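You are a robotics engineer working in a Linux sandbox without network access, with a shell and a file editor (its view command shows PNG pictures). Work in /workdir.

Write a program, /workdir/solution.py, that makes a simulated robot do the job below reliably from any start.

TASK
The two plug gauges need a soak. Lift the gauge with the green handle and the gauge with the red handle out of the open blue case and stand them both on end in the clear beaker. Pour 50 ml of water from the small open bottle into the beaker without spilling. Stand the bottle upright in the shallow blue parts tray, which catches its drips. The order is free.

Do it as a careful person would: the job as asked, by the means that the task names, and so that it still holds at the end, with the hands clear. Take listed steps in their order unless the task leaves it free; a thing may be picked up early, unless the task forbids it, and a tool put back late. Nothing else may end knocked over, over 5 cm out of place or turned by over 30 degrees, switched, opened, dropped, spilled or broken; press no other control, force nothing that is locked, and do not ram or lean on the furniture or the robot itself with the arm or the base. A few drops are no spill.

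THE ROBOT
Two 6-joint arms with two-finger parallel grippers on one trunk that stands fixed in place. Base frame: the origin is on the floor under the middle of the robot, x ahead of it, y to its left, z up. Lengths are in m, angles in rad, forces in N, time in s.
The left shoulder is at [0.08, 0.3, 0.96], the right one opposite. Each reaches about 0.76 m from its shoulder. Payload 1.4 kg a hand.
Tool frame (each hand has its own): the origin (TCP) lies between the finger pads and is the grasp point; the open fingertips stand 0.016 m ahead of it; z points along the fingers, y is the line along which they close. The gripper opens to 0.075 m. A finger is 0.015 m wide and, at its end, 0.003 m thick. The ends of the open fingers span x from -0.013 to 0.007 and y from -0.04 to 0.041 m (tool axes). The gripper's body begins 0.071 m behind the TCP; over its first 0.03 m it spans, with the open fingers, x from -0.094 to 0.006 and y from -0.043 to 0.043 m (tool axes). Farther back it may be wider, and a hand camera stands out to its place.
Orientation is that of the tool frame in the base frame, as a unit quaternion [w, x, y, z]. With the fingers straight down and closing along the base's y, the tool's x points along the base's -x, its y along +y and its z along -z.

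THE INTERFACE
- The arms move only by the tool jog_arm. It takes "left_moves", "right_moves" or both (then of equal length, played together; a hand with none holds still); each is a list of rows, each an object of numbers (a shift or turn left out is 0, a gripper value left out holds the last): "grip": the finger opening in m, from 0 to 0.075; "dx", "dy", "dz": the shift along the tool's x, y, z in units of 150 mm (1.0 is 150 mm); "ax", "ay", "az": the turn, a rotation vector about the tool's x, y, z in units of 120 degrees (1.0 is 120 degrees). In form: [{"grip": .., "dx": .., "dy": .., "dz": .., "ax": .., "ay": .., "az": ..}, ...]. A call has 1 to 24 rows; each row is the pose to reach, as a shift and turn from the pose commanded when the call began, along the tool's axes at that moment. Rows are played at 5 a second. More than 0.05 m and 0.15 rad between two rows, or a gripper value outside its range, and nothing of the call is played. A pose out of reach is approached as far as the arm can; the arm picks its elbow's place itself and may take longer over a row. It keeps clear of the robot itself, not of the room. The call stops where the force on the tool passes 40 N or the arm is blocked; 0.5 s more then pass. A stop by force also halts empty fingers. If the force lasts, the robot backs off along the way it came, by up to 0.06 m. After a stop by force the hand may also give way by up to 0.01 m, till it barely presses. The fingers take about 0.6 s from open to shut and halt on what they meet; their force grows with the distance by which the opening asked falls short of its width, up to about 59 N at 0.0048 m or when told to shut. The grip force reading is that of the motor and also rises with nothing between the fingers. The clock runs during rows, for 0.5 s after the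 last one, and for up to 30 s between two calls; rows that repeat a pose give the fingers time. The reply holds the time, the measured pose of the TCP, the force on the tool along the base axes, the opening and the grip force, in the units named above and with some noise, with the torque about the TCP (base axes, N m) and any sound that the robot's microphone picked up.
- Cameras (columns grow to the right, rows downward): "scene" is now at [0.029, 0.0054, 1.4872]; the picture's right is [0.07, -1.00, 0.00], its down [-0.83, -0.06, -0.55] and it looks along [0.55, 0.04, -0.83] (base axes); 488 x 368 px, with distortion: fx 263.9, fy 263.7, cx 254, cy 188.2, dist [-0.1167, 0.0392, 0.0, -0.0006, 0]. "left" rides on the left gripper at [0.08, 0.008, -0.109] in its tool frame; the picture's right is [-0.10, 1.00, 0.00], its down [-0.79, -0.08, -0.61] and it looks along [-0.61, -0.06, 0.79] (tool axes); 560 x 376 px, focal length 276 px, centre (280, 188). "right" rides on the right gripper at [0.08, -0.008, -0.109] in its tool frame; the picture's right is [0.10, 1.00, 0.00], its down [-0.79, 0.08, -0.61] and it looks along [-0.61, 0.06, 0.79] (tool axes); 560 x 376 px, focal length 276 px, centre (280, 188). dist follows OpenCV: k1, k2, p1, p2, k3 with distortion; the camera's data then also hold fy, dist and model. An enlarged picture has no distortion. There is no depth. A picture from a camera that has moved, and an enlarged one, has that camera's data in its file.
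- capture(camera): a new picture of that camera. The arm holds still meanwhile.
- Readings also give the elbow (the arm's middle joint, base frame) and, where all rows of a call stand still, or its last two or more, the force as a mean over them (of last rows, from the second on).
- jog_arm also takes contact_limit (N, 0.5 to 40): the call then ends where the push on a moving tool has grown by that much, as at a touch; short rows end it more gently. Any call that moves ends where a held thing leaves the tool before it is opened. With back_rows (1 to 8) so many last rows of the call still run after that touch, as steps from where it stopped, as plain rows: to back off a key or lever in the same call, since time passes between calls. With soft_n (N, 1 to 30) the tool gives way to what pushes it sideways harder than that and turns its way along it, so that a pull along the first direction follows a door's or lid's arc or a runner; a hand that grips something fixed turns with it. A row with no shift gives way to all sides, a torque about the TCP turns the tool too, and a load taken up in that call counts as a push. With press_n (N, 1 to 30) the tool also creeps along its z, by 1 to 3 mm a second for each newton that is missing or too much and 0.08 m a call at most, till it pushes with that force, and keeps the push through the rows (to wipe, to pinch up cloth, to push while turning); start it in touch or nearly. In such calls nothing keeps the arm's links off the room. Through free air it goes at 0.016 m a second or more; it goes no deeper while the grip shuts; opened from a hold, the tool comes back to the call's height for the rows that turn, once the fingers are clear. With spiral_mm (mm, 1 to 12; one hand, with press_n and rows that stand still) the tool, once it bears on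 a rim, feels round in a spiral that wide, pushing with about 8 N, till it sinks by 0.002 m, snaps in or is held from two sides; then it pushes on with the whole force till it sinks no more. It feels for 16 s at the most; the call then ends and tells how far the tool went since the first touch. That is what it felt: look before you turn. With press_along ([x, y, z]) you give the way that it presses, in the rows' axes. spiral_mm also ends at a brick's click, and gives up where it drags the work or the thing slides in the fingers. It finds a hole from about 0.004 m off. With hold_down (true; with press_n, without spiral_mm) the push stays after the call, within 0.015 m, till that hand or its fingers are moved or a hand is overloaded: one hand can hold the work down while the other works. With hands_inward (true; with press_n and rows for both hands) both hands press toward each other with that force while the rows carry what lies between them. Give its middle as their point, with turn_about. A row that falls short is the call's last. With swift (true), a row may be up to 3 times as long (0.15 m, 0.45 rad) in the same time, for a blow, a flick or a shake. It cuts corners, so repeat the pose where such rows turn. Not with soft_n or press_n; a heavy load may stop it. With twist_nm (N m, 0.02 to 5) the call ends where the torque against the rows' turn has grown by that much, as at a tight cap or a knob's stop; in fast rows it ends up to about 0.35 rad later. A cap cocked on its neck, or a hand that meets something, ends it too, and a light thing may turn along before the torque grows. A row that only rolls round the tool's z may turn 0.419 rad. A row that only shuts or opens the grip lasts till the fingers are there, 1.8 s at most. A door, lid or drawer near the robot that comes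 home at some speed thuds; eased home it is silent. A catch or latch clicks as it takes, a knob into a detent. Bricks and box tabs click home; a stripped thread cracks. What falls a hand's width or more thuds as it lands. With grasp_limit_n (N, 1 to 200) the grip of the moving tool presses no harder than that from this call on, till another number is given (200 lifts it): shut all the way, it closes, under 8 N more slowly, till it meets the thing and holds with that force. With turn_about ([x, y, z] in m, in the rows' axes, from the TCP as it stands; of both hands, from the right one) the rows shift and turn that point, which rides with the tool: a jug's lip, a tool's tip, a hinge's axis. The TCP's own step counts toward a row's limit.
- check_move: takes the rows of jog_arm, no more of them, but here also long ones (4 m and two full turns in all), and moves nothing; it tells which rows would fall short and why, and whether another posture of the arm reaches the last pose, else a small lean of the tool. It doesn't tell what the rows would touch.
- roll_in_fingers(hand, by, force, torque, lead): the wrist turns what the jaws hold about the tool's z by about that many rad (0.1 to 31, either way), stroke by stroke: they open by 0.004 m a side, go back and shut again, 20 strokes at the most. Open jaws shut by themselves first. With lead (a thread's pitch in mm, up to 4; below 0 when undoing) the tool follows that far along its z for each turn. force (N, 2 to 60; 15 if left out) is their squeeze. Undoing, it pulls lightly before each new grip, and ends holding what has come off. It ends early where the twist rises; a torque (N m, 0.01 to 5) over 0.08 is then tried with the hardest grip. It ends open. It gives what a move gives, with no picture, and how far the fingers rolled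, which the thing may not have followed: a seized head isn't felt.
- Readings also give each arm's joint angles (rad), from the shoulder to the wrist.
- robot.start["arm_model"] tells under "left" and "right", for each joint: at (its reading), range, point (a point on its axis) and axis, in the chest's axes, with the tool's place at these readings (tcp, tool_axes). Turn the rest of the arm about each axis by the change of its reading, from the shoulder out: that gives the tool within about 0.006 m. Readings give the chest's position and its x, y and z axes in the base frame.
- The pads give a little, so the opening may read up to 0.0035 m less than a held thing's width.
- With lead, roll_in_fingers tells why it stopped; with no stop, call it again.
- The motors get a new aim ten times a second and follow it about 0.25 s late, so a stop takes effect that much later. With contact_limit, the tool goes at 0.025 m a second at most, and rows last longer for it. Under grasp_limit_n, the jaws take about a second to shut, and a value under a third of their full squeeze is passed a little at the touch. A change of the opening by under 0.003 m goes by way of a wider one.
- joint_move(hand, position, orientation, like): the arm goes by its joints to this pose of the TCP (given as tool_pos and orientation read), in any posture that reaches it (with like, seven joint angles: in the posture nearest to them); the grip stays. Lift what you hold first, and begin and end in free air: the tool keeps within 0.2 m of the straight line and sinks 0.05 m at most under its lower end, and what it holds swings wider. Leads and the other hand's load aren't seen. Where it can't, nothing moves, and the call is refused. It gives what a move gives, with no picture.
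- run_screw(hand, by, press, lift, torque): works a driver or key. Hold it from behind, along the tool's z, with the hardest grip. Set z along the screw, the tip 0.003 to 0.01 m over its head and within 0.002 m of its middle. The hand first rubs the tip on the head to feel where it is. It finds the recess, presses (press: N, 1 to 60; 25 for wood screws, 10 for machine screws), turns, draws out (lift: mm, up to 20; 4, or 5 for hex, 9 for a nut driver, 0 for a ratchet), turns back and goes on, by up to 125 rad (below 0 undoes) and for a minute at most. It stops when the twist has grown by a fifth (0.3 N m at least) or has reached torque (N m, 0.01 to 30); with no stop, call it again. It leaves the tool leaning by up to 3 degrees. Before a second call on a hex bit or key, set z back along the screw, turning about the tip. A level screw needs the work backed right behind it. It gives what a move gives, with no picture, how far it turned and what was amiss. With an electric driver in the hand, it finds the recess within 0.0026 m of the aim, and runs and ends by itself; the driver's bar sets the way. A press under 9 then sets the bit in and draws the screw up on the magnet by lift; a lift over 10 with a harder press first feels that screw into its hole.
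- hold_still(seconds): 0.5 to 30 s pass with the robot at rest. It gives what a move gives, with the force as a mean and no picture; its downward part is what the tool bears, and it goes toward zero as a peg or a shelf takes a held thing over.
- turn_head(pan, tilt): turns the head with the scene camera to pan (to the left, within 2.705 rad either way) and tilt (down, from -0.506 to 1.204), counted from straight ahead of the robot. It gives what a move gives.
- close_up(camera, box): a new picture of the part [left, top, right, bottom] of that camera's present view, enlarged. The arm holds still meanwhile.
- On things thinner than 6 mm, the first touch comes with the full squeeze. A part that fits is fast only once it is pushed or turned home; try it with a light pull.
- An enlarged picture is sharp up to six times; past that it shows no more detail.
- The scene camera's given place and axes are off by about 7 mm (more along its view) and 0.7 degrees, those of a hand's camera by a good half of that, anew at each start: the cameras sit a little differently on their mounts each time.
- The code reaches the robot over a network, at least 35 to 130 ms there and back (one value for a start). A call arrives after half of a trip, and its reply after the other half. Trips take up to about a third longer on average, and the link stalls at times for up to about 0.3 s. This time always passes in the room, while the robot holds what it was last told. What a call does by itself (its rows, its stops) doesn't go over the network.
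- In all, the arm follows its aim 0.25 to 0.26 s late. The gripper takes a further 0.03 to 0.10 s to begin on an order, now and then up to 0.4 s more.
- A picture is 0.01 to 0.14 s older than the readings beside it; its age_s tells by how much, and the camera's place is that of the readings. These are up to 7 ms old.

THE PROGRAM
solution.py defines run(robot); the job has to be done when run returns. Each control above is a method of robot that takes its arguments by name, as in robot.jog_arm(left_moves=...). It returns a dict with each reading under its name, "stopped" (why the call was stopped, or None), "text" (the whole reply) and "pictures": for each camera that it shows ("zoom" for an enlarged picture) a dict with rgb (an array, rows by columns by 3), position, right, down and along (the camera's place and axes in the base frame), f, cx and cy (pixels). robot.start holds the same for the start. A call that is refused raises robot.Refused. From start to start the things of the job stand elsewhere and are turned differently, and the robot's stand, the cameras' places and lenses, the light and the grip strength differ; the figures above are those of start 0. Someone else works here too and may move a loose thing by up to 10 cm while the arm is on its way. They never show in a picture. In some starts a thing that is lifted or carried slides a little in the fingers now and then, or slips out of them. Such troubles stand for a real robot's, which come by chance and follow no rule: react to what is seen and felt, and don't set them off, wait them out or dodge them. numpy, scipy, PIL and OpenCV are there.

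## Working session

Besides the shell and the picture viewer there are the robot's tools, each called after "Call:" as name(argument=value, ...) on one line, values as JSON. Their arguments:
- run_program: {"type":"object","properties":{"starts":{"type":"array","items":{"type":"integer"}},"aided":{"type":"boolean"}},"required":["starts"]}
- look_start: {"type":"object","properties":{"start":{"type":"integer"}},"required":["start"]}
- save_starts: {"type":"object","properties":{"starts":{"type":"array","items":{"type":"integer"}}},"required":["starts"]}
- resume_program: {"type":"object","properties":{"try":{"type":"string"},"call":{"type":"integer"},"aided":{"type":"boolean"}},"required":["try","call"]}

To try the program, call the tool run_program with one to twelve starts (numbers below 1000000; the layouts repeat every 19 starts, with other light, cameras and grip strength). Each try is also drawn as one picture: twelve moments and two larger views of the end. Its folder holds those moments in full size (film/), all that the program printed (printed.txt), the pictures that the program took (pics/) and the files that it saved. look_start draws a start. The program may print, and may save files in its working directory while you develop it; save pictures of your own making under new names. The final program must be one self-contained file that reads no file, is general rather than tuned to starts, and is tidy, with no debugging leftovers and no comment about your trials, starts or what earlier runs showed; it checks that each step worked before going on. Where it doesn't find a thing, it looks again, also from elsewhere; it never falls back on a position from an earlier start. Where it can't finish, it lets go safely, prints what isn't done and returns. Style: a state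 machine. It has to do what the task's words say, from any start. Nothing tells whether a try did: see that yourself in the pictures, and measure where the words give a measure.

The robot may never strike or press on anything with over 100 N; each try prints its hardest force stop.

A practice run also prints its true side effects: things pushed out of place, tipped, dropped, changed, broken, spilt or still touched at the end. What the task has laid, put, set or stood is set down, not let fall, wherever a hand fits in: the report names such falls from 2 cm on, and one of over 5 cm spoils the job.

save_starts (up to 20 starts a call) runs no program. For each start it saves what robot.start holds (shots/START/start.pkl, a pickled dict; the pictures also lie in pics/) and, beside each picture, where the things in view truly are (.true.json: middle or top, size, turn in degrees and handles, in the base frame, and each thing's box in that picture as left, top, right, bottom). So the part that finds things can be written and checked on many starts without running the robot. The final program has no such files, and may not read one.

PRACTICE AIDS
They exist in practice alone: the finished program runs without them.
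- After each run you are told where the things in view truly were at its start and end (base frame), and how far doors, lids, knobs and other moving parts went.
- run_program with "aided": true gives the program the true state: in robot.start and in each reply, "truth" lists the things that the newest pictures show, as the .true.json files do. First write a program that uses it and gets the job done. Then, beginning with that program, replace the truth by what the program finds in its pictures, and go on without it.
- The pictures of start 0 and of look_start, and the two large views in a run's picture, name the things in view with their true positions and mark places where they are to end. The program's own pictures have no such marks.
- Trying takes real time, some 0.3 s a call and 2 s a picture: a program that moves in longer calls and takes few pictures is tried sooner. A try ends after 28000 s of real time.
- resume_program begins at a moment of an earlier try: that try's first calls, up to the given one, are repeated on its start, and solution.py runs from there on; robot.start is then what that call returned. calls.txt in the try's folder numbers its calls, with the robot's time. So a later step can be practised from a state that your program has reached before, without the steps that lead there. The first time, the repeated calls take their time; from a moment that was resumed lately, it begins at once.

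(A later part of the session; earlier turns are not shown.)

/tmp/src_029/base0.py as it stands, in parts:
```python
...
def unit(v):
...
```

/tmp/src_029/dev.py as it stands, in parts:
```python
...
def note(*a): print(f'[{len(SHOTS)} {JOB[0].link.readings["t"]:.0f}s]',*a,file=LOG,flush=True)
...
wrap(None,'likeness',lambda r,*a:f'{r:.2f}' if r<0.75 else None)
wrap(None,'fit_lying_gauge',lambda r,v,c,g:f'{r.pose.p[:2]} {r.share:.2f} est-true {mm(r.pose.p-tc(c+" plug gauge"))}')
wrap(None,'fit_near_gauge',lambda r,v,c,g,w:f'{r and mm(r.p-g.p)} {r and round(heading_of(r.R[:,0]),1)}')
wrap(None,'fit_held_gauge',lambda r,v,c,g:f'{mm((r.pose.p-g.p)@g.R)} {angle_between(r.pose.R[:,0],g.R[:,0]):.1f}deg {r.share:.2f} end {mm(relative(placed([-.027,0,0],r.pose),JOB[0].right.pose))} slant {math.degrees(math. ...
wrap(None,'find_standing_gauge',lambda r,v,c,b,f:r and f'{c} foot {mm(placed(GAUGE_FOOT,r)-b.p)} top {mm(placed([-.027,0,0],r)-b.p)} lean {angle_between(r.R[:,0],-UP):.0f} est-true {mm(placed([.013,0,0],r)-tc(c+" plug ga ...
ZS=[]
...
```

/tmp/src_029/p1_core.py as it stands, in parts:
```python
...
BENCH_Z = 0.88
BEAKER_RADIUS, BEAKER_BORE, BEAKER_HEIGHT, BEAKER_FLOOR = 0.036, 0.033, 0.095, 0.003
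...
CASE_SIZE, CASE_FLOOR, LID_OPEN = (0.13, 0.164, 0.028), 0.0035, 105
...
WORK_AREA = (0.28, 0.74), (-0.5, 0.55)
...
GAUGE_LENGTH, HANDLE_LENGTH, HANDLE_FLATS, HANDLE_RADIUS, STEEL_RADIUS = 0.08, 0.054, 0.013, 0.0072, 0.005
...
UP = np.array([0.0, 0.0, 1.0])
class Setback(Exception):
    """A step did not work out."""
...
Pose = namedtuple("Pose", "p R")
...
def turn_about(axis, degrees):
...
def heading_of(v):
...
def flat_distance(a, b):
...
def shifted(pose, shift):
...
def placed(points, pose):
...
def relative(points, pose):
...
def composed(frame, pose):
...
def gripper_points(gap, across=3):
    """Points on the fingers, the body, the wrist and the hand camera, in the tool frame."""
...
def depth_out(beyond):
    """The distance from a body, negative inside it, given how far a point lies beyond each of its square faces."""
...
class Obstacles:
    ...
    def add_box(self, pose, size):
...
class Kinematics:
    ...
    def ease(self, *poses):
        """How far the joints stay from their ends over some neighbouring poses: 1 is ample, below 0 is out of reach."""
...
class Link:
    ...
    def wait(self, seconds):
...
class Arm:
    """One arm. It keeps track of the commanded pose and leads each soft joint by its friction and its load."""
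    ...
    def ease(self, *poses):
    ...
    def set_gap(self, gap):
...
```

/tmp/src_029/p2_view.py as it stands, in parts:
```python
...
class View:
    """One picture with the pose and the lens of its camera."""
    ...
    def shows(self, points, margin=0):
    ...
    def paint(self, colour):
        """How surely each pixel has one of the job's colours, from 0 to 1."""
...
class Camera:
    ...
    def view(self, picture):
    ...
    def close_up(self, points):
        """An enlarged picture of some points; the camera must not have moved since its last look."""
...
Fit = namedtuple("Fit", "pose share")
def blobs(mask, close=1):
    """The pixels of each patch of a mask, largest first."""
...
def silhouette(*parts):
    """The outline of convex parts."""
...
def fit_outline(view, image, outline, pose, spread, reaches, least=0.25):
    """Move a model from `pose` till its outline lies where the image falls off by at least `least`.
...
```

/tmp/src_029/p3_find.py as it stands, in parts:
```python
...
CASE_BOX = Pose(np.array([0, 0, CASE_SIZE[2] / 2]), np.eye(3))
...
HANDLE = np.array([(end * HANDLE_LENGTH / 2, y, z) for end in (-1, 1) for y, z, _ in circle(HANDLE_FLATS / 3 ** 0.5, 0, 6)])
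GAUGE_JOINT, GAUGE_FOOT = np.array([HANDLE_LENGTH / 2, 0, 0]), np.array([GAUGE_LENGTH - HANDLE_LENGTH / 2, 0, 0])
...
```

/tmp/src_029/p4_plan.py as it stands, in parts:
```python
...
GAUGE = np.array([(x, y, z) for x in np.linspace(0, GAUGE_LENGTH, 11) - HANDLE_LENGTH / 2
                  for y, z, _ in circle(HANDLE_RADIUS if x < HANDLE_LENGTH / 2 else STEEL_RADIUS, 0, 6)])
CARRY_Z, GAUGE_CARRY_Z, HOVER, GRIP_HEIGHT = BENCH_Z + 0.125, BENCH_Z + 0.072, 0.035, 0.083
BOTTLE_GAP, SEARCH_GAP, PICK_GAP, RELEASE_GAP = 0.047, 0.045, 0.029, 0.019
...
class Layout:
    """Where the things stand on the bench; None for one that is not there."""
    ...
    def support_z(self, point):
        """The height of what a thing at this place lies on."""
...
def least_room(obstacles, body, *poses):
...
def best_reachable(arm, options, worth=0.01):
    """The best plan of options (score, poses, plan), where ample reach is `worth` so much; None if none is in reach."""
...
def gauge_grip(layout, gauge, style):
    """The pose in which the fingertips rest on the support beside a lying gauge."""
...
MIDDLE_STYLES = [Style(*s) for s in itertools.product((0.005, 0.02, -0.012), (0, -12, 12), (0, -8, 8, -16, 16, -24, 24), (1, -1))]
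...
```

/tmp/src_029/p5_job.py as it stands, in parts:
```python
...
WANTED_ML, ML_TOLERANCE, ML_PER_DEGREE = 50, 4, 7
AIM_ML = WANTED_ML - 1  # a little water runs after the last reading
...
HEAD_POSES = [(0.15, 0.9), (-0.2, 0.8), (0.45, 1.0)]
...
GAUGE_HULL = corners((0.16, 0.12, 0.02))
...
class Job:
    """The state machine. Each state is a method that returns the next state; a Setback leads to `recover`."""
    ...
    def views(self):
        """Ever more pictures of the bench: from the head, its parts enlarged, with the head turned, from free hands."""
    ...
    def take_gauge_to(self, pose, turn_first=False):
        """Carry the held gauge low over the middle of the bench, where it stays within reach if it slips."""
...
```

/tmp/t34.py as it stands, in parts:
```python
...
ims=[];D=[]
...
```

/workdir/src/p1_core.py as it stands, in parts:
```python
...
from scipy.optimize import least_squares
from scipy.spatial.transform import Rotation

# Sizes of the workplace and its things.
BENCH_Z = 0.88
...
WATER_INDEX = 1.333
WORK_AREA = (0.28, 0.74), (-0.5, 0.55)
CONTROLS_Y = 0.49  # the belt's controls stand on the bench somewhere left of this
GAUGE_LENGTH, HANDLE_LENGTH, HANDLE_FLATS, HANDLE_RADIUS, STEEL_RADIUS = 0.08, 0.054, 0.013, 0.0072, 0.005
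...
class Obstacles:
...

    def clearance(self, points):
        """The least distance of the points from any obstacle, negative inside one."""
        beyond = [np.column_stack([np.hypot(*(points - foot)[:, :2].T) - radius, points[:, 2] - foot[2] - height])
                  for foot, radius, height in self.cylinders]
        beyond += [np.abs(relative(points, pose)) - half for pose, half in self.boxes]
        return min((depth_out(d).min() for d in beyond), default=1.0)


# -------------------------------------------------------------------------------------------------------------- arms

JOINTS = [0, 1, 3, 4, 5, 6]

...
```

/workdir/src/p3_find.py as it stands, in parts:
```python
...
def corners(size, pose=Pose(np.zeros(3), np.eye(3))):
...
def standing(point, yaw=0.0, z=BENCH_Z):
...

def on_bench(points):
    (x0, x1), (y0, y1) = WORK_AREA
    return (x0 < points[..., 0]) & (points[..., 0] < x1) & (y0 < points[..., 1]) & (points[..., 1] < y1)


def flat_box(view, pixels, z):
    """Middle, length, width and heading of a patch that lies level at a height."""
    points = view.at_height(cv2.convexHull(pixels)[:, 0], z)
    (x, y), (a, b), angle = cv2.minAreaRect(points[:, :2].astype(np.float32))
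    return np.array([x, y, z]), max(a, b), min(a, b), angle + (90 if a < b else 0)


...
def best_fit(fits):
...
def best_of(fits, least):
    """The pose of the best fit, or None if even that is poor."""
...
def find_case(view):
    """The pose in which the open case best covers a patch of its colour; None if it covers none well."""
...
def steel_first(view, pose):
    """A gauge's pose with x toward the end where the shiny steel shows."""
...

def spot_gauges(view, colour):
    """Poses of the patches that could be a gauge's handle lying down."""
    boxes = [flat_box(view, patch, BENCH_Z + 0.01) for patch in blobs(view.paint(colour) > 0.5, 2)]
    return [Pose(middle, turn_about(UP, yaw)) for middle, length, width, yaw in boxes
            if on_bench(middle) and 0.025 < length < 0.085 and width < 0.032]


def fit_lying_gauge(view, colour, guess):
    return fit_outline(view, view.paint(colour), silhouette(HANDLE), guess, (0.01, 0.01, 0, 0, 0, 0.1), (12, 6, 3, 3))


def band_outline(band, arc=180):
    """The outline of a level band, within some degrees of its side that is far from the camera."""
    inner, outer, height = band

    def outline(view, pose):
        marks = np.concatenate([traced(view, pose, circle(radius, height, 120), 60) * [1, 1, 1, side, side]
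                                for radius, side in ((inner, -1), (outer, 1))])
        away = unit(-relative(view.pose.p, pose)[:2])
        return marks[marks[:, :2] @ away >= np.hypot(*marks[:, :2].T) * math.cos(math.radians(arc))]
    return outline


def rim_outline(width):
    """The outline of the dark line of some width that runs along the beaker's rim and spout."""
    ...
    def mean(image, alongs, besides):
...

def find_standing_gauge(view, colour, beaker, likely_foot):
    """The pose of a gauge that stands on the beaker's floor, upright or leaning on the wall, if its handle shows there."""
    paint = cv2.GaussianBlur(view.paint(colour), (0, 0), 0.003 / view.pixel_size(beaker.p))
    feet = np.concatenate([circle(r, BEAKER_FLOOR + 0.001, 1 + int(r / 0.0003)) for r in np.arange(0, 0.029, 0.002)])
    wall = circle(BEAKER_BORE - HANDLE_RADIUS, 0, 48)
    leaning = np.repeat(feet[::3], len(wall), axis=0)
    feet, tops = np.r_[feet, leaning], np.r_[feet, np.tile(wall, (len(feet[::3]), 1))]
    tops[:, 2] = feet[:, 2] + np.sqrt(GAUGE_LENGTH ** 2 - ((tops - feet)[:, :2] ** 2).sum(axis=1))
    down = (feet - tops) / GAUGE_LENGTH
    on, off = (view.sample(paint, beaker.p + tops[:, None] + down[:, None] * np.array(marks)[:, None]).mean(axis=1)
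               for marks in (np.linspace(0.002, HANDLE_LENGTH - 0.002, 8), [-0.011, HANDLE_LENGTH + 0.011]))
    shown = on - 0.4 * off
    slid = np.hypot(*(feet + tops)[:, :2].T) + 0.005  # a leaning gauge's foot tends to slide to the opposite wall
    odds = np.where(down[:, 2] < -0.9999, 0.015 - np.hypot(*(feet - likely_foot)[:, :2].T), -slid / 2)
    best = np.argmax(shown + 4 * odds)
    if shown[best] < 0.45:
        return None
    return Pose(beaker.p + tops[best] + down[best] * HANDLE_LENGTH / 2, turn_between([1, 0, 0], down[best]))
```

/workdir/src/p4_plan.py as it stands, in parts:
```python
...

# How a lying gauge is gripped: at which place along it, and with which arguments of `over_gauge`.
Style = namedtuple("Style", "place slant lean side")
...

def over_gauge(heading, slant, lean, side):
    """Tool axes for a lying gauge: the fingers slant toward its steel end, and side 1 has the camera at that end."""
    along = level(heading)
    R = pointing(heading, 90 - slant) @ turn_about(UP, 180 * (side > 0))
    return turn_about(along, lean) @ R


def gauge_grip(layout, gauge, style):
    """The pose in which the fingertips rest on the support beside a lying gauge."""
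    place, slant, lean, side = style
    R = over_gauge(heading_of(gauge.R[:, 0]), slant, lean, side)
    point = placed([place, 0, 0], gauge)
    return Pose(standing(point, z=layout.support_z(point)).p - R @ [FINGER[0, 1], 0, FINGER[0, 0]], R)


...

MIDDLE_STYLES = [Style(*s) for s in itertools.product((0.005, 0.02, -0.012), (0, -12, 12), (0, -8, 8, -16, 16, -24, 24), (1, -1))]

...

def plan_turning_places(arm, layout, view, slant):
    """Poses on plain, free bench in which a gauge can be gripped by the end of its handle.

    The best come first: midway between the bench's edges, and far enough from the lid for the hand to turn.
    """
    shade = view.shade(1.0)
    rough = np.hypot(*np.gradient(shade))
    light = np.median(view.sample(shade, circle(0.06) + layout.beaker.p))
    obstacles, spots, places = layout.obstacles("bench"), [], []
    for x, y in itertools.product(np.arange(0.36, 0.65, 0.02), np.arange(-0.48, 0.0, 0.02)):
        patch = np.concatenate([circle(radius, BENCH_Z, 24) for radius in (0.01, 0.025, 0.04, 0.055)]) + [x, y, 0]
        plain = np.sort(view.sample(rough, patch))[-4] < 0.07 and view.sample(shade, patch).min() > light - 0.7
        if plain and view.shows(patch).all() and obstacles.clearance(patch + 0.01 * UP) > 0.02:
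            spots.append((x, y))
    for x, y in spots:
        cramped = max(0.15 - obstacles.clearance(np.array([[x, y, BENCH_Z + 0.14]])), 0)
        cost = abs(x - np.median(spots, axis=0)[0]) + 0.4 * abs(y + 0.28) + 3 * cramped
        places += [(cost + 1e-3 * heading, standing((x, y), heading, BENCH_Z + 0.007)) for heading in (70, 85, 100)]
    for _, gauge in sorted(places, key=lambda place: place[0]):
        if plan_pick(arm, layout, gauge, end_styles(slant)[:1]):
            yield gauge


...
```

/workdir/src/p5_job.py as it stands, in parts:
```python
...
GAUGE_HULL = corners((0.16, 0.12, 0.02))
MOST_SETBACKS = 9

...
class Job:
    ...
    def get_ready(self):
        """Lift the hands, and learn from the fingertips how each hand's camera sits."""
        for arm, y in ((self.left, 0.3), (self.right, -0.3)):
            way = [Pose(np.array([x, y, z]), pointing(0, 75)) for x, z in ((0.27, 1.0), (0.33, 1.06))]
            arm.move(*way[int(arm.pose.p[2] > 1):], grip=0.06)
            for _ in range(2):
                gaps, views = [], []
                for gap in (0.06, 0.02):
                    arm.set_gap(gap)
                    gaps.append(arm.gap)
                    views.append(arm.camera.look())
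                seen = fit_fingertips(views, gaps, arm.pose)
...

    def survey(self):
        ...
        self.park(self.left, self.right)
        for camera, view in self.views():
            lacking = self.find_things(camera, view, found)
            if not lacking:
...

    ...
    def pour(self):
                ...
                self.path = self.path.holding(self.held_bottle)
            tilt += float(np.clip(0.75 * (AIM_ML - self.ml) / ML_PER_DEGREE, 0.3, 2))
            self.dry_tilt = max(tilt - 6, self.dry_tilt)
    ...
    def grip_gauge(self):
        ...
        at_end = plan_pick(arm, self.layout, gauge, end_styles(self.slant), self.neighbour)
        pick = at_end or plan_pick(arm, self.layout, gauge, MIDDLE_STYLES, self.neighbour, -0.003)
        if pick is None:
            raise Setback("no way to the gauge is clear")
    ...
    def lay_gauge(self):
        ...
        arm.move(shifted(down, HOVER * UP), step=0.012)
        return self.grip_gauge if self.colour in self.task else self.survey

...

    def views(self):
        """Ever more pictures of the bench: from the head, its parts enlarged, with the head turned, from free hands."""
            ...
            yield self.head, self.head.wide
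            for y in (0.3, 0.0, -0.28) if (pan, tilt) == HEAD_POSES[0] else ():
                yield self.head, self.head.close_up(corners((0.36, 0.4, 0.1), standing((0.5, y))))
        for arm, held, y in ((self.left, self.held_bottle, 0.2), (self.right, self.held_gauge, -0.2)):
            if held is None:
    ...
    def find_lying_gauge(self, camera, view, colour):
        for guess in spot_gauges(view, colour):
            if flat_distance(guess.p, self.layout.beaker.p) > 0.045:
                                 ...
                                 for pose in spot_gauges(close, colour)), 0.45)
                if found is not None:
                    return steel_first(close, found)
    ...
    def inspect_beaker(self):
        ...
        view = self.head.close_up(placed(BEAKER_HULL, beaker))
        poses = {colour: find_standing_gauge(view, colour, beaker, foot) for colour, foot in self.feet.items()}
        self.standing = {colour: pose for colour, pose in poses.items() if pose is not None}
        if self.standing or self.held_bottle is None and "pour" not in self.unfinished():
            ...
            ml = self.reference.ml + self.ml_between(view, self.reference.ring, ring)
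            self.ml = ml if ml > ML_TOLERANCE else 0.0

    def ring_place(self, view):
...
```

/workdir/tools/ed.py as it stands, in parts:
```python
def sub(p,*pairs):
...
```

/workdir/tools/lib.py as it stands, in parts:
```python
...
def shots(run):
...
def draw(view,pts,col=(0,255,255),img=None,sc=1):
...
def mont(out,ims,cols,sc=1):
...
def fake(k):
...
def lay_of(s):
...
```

```bash
cd /workdir && python - <<'E'
exec(open('/workdir/tools/ed.py').read())
sub('p1_core',
('''WORK_AREA = (0.28, 0.74), (-0.5, 0.55)
''','''WORK_AREA, GAUGE_AREA = ((0.28, 0.74), (-0.5, 0.55)), ((0.28, 0.74), (-0.8, 0.55))
'''),
(('    def clearance(self, points):','\n\n# -------------------------------------------------------------------------------------------------------------- arms'),
'''    def distances(self, points):
        """The distance of each point from the nearest obstacle, negative inside one."""
        beyond = [np.stack([np.linalg.norm((points - foot)[..., :2], axis=-1) - radius, points[..., 2] - foot[2] - height], -1)
                  for foot, radius, height in self.cylinders]
        beyond += [np.abs(relative(points, pose)) - half for pose, half in self.boxes]
        return np.min([depth_out(d) for d in beyond], axis=0)

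    def clearance(self, points):
        return self.distances(points).min()
'''))
sub('p3_find',
(('def on_bench(points):','def flat_box'),'''def on_bench(point, area=WORK_AREA):
    return all(low < value < high for value, (low, high) in zip(point, area))


'''),
(('def spot_gauges(view, colour):','def band_outline'),'''def spot_gauges(view, colour):
    """Poses of the patches that could be a gauge's handle lying down, whole or cut in two by something in front."""
    def small(patches):
        boxes = [(patch, *flat_box(view, patch, BENCH_Z + 0.01)) for patch in patches]
        return [(patch, length, Pose(middle, turn_about(UP, yaw))) for patch, middle, length, width, yaw in boxes
                if on_bench(middle, GAUGE_AREA) and length < 0.085 and width < 0.032]
    found = small(blobs(view.paint(colour) > 0.5, 2))
    found += small(np.concatenate([a[0], b[0]]) for a, b in itertools.combinations(found[:3], 2))
    return [pose for _, length, pose in found if length > 0.025]


def fit_lying_gauge(view, colour, guess, screens):
    """Fit the part of a lying gauge's handle that the screening obstacles leave in sight."""
    def in_sight(pose):
        marks = silhouette(HANDLE)(view, pose)
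        sights = placed(marks[:, :3], pose)[:, None] + np.outer(np.arange(0.004, 0.06, 0.002), unit(view.pose.p - pose.p))
        return marks, screens.distances(sights).min(axis=1) > 0.001

    pose, share = fit_outline(view, view.paint(colour), lambda _, pose: np.compress(*in_sight(pose)[::-1], axis=0), guess,
                              (0.01, 0.01, 0, 0, 0, 0.1), (16, 8, 4, 3, 3))
    return Fit(pose, share * math.sqrt(in_sight(pose)[1].mean()))


'''),
('''def find_standing_gauge(view, colour, beaker, likely_foot):
    """The pose of a gauge that stands on the beaker's floor, upright or leaning on the wall, if its handle shows there."""''',
'''def find_standing_gauge(view, colour, beaker, likely_foot, least):
    """The pose of a gauge that stands in the beaker, upright or leaning on the wall, if `least` of its handle shows."""'''),
('if shown[best] < 0.45:','if shown[best] < least:'))
sub('p4_plan',
(('# How a lying gauge is gripped','def over_gauge'),'''# How a lying gauge is gripped: where along it, with which arguments of `over_gauge`, and how far beside its middle.
Style = namedtuple("Style", "place slant lean side offset", defaults=[0])
# The way in: the height from which the hand has its last look, and the gap with which it then goes down.
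Pick = namedtuple("Pick", "style hover gap")


'''),
('''    place, slant, lean, side = style
''','''    place, slant, lean, side, offset = style
'''),
('point = placed([place, 0, 0], gauge)','point = placed([place, offset, 0], gauge)'),
(('MIDDLE_STYLES = [','def plan_turning_places'),'''MIDDLE_STYLES = [Style(*s) for s in itertools.product((0.005, 0.02, -0.012), (0, -12, 12), (0, -9, 9, -18, 18), (1, -1))]
# Gaps and offsets, the roomiest first. With the largest offsets a finger lands on the gauge and rakes it from a wall.
STRADDLES = [(PICK_GAP, 0), (0.023, 0), (PICK_GAP, 0.004), (PICK_GAP, -0.004), (0.019, 0)]
RAKES = [(PICK_GAP, side * offset) for offset in (0.007, 0.01, 0.013) for side in (1, -1)]


def plan_pick(arm, layout, gauge, styles, neighbour=None, least=0.004, wanted=0.003):
    """The best way to a lying gauge. The fingers get `least` room, and if possible the `wanted`, from other things."""
    obstacles, options = layout.obstacles("bench"), []
    if neighbour is not None:
        obstacles.add_box(Pose(placed(GAUGE.mean(axis=0), neighbour), neighbour.R), np.ptp(GAUGE, axis=0))
    bodies = {gap: gripper_points(gap, 9) for gap in (SEARCH_GAP, *dict(STRADDLES))}
    for style in styles:
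        for gap, offset in STRADDLES + RAKES * (least < 0):
            grip = gauge_grip(layout, gauge, style._replace(offset=offset))
            hover = HOVER + 0.018 * (least_room(obstacles, bodies[SEARCH_GAP], shifted(grip, HOVER * UP)) < 0.006)
            room = min(least_room(obstacles, bodies[SEARCH_GAP], shifted(grip, hover * UP)),
                       least_room(obstacles, bodies[gap], grip, shifted(grip, 0.02 * UP)))
            play = gap / 2 - HANDLE_RADIUS - abs(offset)
            score = 0.7 * min(room, play) + 0.3 * min(room, 0.012) + 2 * min(room, wanted) - 0.02 * abs(offset)
            score -= 1.5e-4 * abs(style.lean) + 7e-5 * abs(style.slant) + 0.1 * (hover - min(style.place, 0))
            if room > least:
                options.append((score, (shifted(grip, hover * UP), grip), Pick(style._replace(offset=offset), hover, gap)))
            if room > 0.008:
                break
    return best_reachable(arm, options)


'''))
sub('p5_job',
('''        for camera, view in self.views():
            self.gauge = self.find''','''        for camera, view in self.views(placed(corners(CASE_SIZE, CASE_BOX), self.layout.case)):
            self.gauge = self.find'''),
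('''        pick = at_end or plan_pick(arm, self.layout, gauge, MIDDLE_STYLES, self.neighbour, -0.003)
''','''        wanted = 0.003 + 0.001 * min(self.setbacks[self.task], 3)
        pick = at_end or plan_pick(arm, self.layout, gauge, MIDDLE_STYLES, self.neighbour, -0.003, wanted)
'''),
('''            arm.set_gap(gap)
            raise Setback("the fingers missed the gauge's handle")''','''            if arm.gap > 0.002:
                arm.set_gap(gap)
            raise Setback("the fingers missed the gauge's handle")'''),
('return self.grip_gauge if self.colour in self.task else self.survey','return self.grip_gauge if self.colour in self.task and not self.setbacks[self.task] else self.survey'),
('    def views(self):','    def views(self, *parts):'),
('''            for y in (0.3, 0.0, -0.28) if (pan, tilt) == HEAD_POSES[0] else ():
                yield self.head, self.head.close_up(corners((0.36, 0.4, 0.1), standing((0.5, y))))
''','''            for points in (*parts, *BENCH_PARTS) if (pan, tilt) == HEAD_POSES[0] else ():
                yield self.head, self.head.close_up(points)
'''),
('''MOST_SETBACKS = 9''','''BENCH_PARTS = [corners((0.36, 0.4, 0.1), standing((0.5, y))) for y in (0.3, 0.0, -0.28)]
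MOST_SETBACKS = 9'''),
(('''        for guess in spot_gauges(view, colour):''','''                if found is not None:'''),'''        screens = self.layout.obstacles("bench", "beaker", "tray")
        for guess in spot_gauges(view, colour):
            if flat_distance(guess.p, self.layout.beaker.p) > BEAKER_RADIUS:
                close, z = camera.close_up(placed(GAUGE_HULL, guess)), self.layout.support_z(guess.p) + HANDLE_FLATS / 2
                found = best_of((fit_lying_gauge(close, colour, standing(pose.p, heading_of(pose.R[:, 0]), z), screens)
                                 for pose in spot_gauges(close, colour)), 0.45)
'''),
('''        poses = {colour: find_standing_gauge(view, colour, beaker, foot) for colour, foot in self.feet.items()}
''','''        # A gauge that already stood there may now be mostly hidden by the other.
        poses = {colour: find_standing_gauge(view, colour, beaker, foot, 0.1 if colour in self.standing else 0.45)
                 for colour, foot in self.feet.items()}
'''),
('''            self.ml = ml if ml > ML_TOLERANCE else 0.0
''','''            ml = (ml + self.ml) / 2 if abs(ml - self.ml) < ML_TOLERANCE else ml
            self.ml = ml if ml > ML_TOLERANCE else 0.0
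'''),
('np.clip(0.75 * (AIM_ML','np.clip(0.65 * (AIM_ML'))
E
sed -i "s/lambda r,v,c,g:f'{r.pose.p\[:2\]} {r.share:.2f} est-true/lambda r,v,c,g,*a:f'{r.pose.p[:2]} {heading_of(r.pose.R[:,0]):.0f} {r.share:.2f} est-true/; s/lambda r,v,c,b,f:r and/lambda r,v,c,b,f,l:r and/" src/dev.py
cat > /tmp/w10.py <<'E'
exec(open('/workdir/tools/lib.py').read())
S=shots('029_start46'); s=S[138]; v=View(s['pic']); lay=lay_of(s)
for least in (.1,.2,.3,.45):
    g=find_standing_gauge(v,'red',lay.beaker,np.array([.015,.009,0]),least); print(least,g and (placed(GAUGE_FOOT,g)-lay.beaker.p,g.R[:,0]))
S=shots('029_start44'); st,T,L,R,_=fake(44%19); ims=[]
for i in (68,79,89,99,117):
    s=S[i]; v=View(s['pic']); lay=lay_of(s); W=[x for x in S[:i] if x['cam']=='scene' and not x['zoom']][-1]; lay.case=find_case(View(W['pic']))
    sc=lay.obstacles('bench','beaker','tray')
    fits=[fit_lying_gauge(v,'red',standing(p.p,heading_of(p.R[:,0]),.89),sc) for p in spot_gauges(v,'red')]
    f=best_fit(fits); g=steel_first(v,f.pose); T=s['all']
    nb=best_fit(fit_lying_gauge(v,'green',standing(p.p,heading_of(p.R[:,0]),.89),sc) for p in spot_gauges(v,'green')).pose
    print(i,[round(x.share,2) for x in fits],'rel case',(relative(placed([.013,0,0],g),lay.case)*1e3).round(1),round(heading_of(g.R[:,0])),'true',T['red plug gauge']['centre'],T['red plug gauge']['yaw'],T['blue gauge case']['centre'],T['blue gauge case']['yaw'])
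    for w in (.003,.006):
        t=time.time(); p=plan_pick(R,lay,g,MIDDLE_STYLES,steel_first(v,nb),-.003,w); print('   ',p and (tuple(p.style),float(p.hover),p.gap),p and round(1e3*least_room(lay.obstacles('bench'),gripper_points(p.gap,9),gauge_grip(lay,g,p.style)),1),round(time.time()-t,1))
    ims.append(draw(v,placed(silhouette(HANDLE)(v,g)[:,:3],g)))
mont('/workdir/view/a.png',ims,3)
E
python /tmp/w10.py
```

```text
0.1 (array([0.0182, 0.0123, 0.004 ]), array([ 0.,  0., -1.]))
0.2 (array([0.0182, 0.0123, 0.004 ]), array([ 0.,  0., -1.]))
0.3 (array([0.0182, 0.0123, 0.004 ]), array([ 0.,  0., -1.]))
0.45 None
68 [np.float64(0.88)] rel case [-28.9  -0.9  10. ] -91 true [0.491, -0.15, 0.89] 180.0 [0.519, -0.15, 0.894] -180.0
    ((0.02, -12, 0, 1, 0), 0.035, 0.029) 8.3 5.8
    ((0.02, -12, 0, 1, 0), 0.035, 0.029) 8.3 7.1
79 [np.float64(0.7)] rel case [-42.7  -5.1  10. ] -100 true [0.481, -0.155, 0.89] 171.0 [0.522, -0.15, 0.894] -180.0
    ((0.005, -12, 0, 1, 0.013), 0.035, 0.029) 6.9 12.9
    ((0.005, -12, 0, 1, 0.013), 0.035, 0.029) 6.9 13.5
89 [np.float64(0.56)] rel case [-46.7  -2.4  10. ] -96 true [0.478, -0.152, 0.89] 174.0 [0.522, -0.15, 0.894] -180.0
    ((0.02, -12, 0, 1, 0.013), 0.035, 0.029) 2.4 14.1
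    ((0.02, -12, 0, 1, 0.013), 0.035, 0.029) 2.4 14.3
99 [np.float64(0.28), np.float64(0.54)] rel case [-49.7  -2.4  10. ] -97 true [0.485, -0.151, 0.89] 174.0 [0.523, -0.15, 0.894] -180.0
    ((0.02, -12, 0, 1, 0.013), 0.035, 0.029) -0.4 14.1
    ((0.02, -12, 0, 1, 0.013), 0.035, 0.029) -0.4 14.2
117 [np.float64(0.32), np.float64(0.51)] rel case [-50.5  -1.8  10. ] -104 true [0.491, -0.149, 0.89] 167.0 [0.533, -0.149, 0.894] -180.0
    ((0.02, -12, 0, 1, 0.013), 0.035, 0.029) -1.2 14.8
    ((0.02, -12, 0, 1, 0.013), 0.035, 0.029) -1.2 12.8
```

View /workdir/view/a.png

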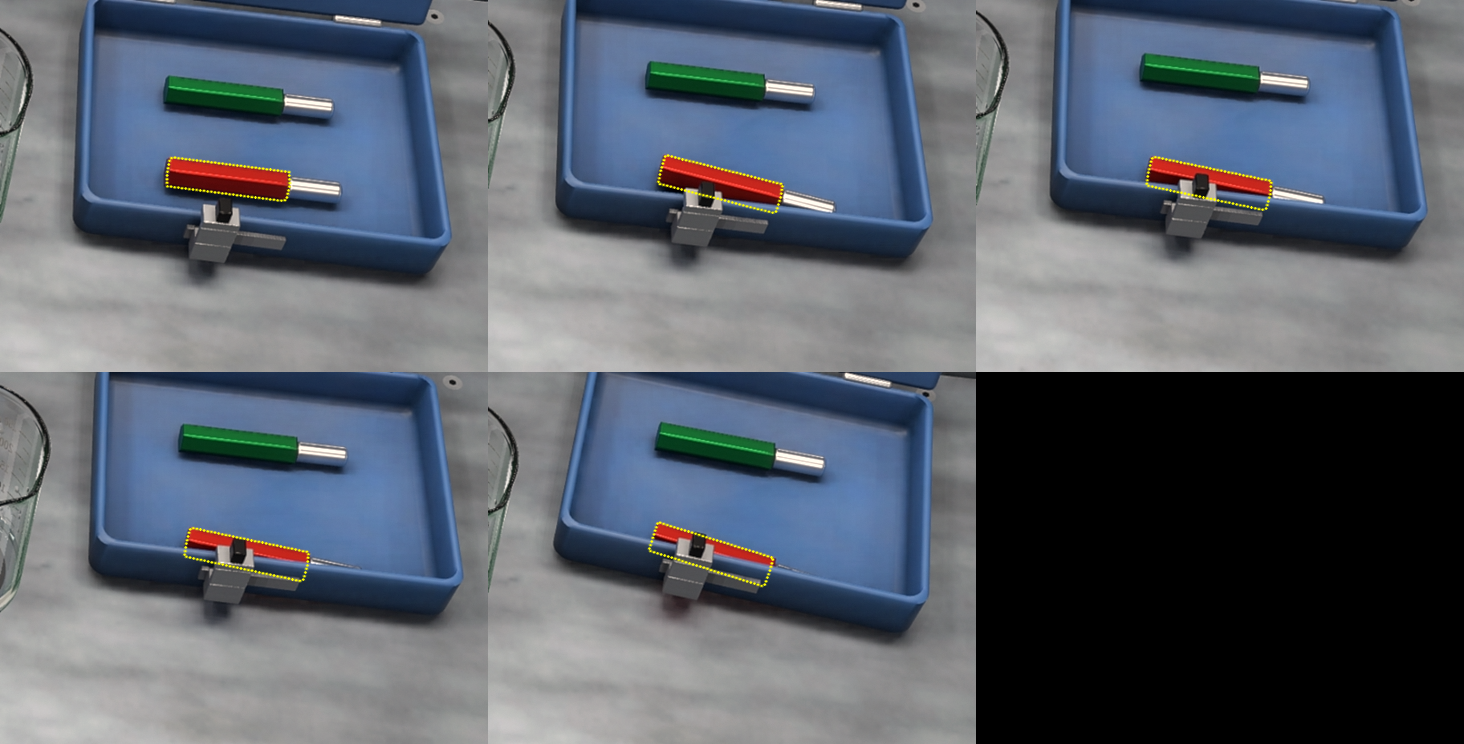

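```bash
cd /workdir && python - <<'E'
exec(open('/workdir/tools/ed.py').read())
sub('p1_core',('from scipy.spatial.transform import Rotation\n','from scipy.spatial.transform import Rotation\nfrom scipy.special import ndtr\n'))
sub('p4_plan',
(('def plan_pick','def plan_turning_places'),'''def plan_pick(arm, layout, gauge, styles, neighbour=None, least=0.004, wariness=0.0):
    """The way to a lying gauge that is likeliest to work, of those that leave the fingers `least` room from other things."""
    obstacles, options = layout.obstacles("bench"), []
    if neighbour is not None:
        obstacles.add_box(Pose(placed(GAUGE.mean(axis=0), neighbour), neighbour.R), np.ptp(GAUGE, axis=0))
    bodies, tips = {gap: gripper_points(gap, 9) for gap, _ in STRADDLES}, gripper_points(SEARCH_GAP, 9)
    tips = tips[tips[:, 2] > -0.01]
    for style in styles:
        ways = []
        for gap, offset in STRADDLES + RAKES * (least < 0):
            grip, play = gauge_grip(layout, gauge, style._replace(offset=offset)), gap / 2 - HANDLE_RADIUS - abs(offset)
            hover = HOVER + 0.018 * (least_room(obstacles, tips, shifted(grip, HOVER * UP)) < 0.006)
            room = min(least_room(obstacles, tips, shifted(grip, hover * UP)),
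                       least_room(obstacles, bodies[gap], shifted(grip, 2 * max(-play, 0) * UP)))
            odds = ndtr((room - wariness) / 0.002) * (0.4 + 0.6 * ndtr(play / 0.002))
            score = 0.02 * odds + 0.3 * min(room, 0.012) + 0.3 * min(room, play)
            score -= 1.5e-4 * abs(style.lean) + 7e-5 * abs(style.slant) + 0.1 * (hover - min(style.place, 0))
            if room > least:
                ways.append((score, (shifted(grip, hover * UP), grip), Pick(style._replace(offset=offset), hover, gap)))
            if room > 0.008:
                break
        options += sorted(ways, key=lambda way: way[0])[-1:]
    return best_reachable(arm, options)


'''))
sub('p5_job',
('''        wanted = 0.003 + 0.001 * min(self.setbacks[self.task], 3)
''','''        wariness = 0.0007 * min(self.setbacks[self.task], 4)
'''),('-0.003, wanted)','-0.003, wariness)'))
E
sed -i 's/for w in (.003,.006)/for w in (0,.0028)/' /tmp/w10.py; python /tmp/w10.py | tail -15
cat src/x_gauges.py src/x_side.py
cat > src/x_drop.py <<'E'
import random
def DEV(j):
    global MOST_SETBACKS
    MOST_SETBACKS=4
    rng=random.Random(int(abs(j.link.robot.start['right_tool_pos'][0]*1e4+j.link.robot.start['pictures']['scene']['f']*977))+SEED)
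    j.ml=50.; Layout.bottle_in_tray=lambda s:True
    N=[0]; armed=[None]; lay0=Job.lay_gauge; post0=Job.post_watch; play0=Arm.play; un0=Job.unfinished
    j.unfinished=lambda: [] if N[0]>DROPS_N else un0(j)
    def dropped(how):
        j.link.wait(0.8); j.held_gauge=None; j.setbacks[j.task]=0
        note('DROP',N[0],how,'tool',j.right.pose.p); return j.survey
    def play(self,postures,grip=None):
        if self.side=='right' and armed[0] is not None:
            if armed[0]<len(postures):
                k=armed[0]; armed[0]=None
                if k: play0(self,postures[:k],grip)
                play0(self,postures[k:k+2],0.03); raise StopIteration
            armed[0]-=len(postures)
        return play0(self,postures,grip)
    Arm.play=play
    def mischief():
        arm=j.right; N[0]+=1; note('PICKED after',j.setbacks[j.task],'setbacks')
        if N[0]>DROPS_N: return lay0(j) and j.survey
        if rng.random()<P_CASE:
            for _ in range(60):
                g=composed(arm.goal,j.held_gauge); R=turn_about(UP,rng.uniform(-25,25))@arm.goal.R
                c=placed([rng.uniform(-.07,.035),rng.uniform(-.085,.06),0],j.layout.case); c[2]=BENCH_Z+rng.uniform(.048,.065)
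                goal=Pose(c-R@placed([.013,0,0],j.held_gauge),R)
                if arm.ease(goal)>0.05 and least_room(j.layout.obstacles(),gripper_points(.03),goal)>.008:
                    j.take_gauge_to(goal); arm.set_gap(.03); return dropped('case')
        armed[0]=rng.randrange(2,22)
        try: r=lay0(j)
        except StopIteration: return dropped('lay')
        armed[0]=None; return r
    j.lay_gauge=mischief; j.post_watch=mischief
DROPS_N=7; P_CASE=0.75; SEED=0
E
tools/build.sh dev src/x_drop.py
```

```text
68 [np.float64(0.88)] rel case [-28.9  -0.9  10. ] -91 true [0.491, -0.15, 0.89] 180.0 [0.519, -0.15, 0.894] -180.0
    ((0.02, -12, 0, 1, 0), 0.035, 0.029) 8.3 2.4
    ((0.02, -12, 0, 1, 0), 0.035, 0.029) 8.3 2.2
79 [np.float64(0.7)] rel case [-42.7  -5.1  10. ] -100 true [0.481, -0.155, 0.89] 171.0 [0.522, -0.15, 0.894] -180.0
    ((0.02, -12, 0, 1, 0.01), 0.035, 0.029) 2.2 4.6
    ((0.02, -12, 0, 1, 0.013), 0.035, 0.029) 4.6 4.7
89 [np.float64(0.56)] rel case [-46.7  -2.4  10. ] -96 true [0.478, -0.152, 0.89] 174.0 [0.522, -0.15, 0.894] -180.0
    ((0.02, 0, 0, -1, 0.013), 0.035, 0.029) 1.9 5.6
    ((0.02, 0, 0, -1, 0.013), 0.035, 0.029) 1.9 6.4
99 [np.float64(0.28), np.float64(0.54)] rel case [-49.7  -2.4  10. ] -97 true [0.485, -0.151, 0.89] 174.0 [0.523, -0.15, 0.894] -180.0
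    ((0.02, -12, 0, 1, 0.013), 0.035, 0.029) -0.4 6.9
    ((-0.012, -12, 0, -1, 0.013), 0.053000000000000005, 0.029) -0.0 7.0
117 [np.float64(0.32), np.float64(0.51)] rel case [-50.5  -1.8  10. ] -104 true [0.491, -0.149, 0.89] 167.0 [0.533, -0.149, 0.894] -180.0
    ((0.02, -12, 0, 1, 0.013), 0.035, 0.029) -1.2 6.9
    ((0.02, -12, 0, 1, 0.013), 0.035, 0.029) -1.2 5.9
def DEV(j):
    j.setbacks['pour']=j.setbacks['stand the bottle']=99
_fin=Job.finish
def finish(self):
    r=_fin(self)
    b=self.layout.beaker; want=heading_of(b.R[:,0])-90; opts=[]
    for arm in (self.left,self.right):
        for h in range(-90,91,10):
            R=pointing(h,38); pose=Pose(b.p+0.045*UP-0.215*level(h)-R@HAND_CAMERA,R)
            if least_room(self.layout.obstacles(),gripper_points(.075),pose,shifted(pose,.05*UP))>0.012 and arm.ease(pose,shifted(pose,.12*UP))>0.1:
                opts.append((angle_between(level(h),level(want)),arm.side,arm,pose))
    if not opts: note('no side'); return r
    off,_,arm,pose=min(opts,key=lambda o:o[:2]); note('side',arm.side,off); STATE[0]='side'
    arm.error=NO_ERROR; arm.travel(shifted(pose,.12*UP),self.layout.obstacles(),grip=.075); arm.move(pose); arm.settle()
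    arm.camera.look(); arm.camera.close_up(placed(np.r_[circle(.04,-.01),circle(.04,.08)],b)); arm.rise(1.08); self.park(arm)
    return r
Job.finish=finish
2092 solution.py
```

```bash
cd /workdir && ls && ls runs | tail -5 && wc -l src/*.py solution.py && cat src/x_drop.py && cat tools/build.sh
```

```text
__pycache__
pics
runs
shots
solution.py
src
start0
tools
view
029_start51
029_start52
029_start53
029_start54
029_start55
   165 src/base0.py
   100 src/dev.py
   444 src/p1_core.py
   197 src/p2_view.py
   347 src/p3_find.py
   361 src/p4_plan.py
   607 src/p5_job.py
    12 src/x_aim.py
    36 src/x_drop.py
    27 src/x_fric.py
     2 src/x_gauges.py
    11 src/x_rim.py
    15 src/x_side.py
    12 src/x_survey.py
    15 src/x_watch.py
  2092 solution.py
  4443 total
import random
def DEV(j):
    global MOST_SETBACKS
    MOST_SETBACKS=4
    rng=random.Random(int(abs(j.link.robot.start['right_tool_pos'][0]*1e4+j.link.robot.start['pictures']['scene']['f']*977))+SEED)
    j.ml=50.; Layout.bottle_in_tray=lambda s:True
    N=[0]; armed=[None]; lay0=Job.lay_gauge; post0=Job.post_watch; play0=Arm.play; un0=Job.unfinished
    j.unfinished=lambda: [] if N[0]>DROPS_N else un0(j)
    def dropped(how):
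        j.link.wait(0.8); j.held_gauge=None; j.setbacks[j.task]=0
        note('DROP',N[0],how,'tool',j.right.pose.p); return j.survey
    def play(self,postures,grip=None):
        if self.side=='right' and armed[0] is not None:
            if armed[0]<len(postures):
                k=armed[0]; armed[0]=None
                if k: play0(self,postures[:k],grip)
                play0(self,postures[k:k+2],0.03); raise StopIteration
            armed[0]-=len(postures)
        return play0(self,postures,grip)
    Arm.play=play
    def mischief():
        arm=j.right; N[0]+=1; note('PICKED after',j.setbacks[j.task],'setbacks')
        if N[0]>DROPS_N: return lay0(j) and j.survey
        if rng.random()<P_CASE:
            for _ in range(60):
                g=composed(arm.goal,j.held_gauge); R=turn_about(UP,rng.uniform(-25,25))@arm.goal.R
                c=placed([rng.uniform(-.07,.035),rng.uniform(-.085,.06),0],j.layout.case); c[2]=BENCH_Z+rng.uniform(.048,.065)
                goal=Pose(c-R@placed([.013,0,0],j.held_gauge),R)
                if arm.ease(goal)>0.05 and least_room(j.layout.obstacles(),gripper_points(.03),goal)>.008:
                    j.take_gauge_to(goal); arm.set_gap(.03); return dropped('case')
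        armed[0]=rng.randrange(2,22)
        try: r=lay0(j)
        except StopIteration: return dropped('lay')
        armed[0]=None; return r
    j.lay_gauge=mischief; j.post_watch=mischief
DROPS_N=7; P_CASE=0.75; SEED=0
#!/bin/bash
# build.sh [dev [extra.py]]
cd /workdir
cat src/p[0-9]_*.py > solution.py
[ "$1" = dev ] && cat src/dev.py $2 >> solution.py
python -m py_compile solution.py && wc -l solution.py
```

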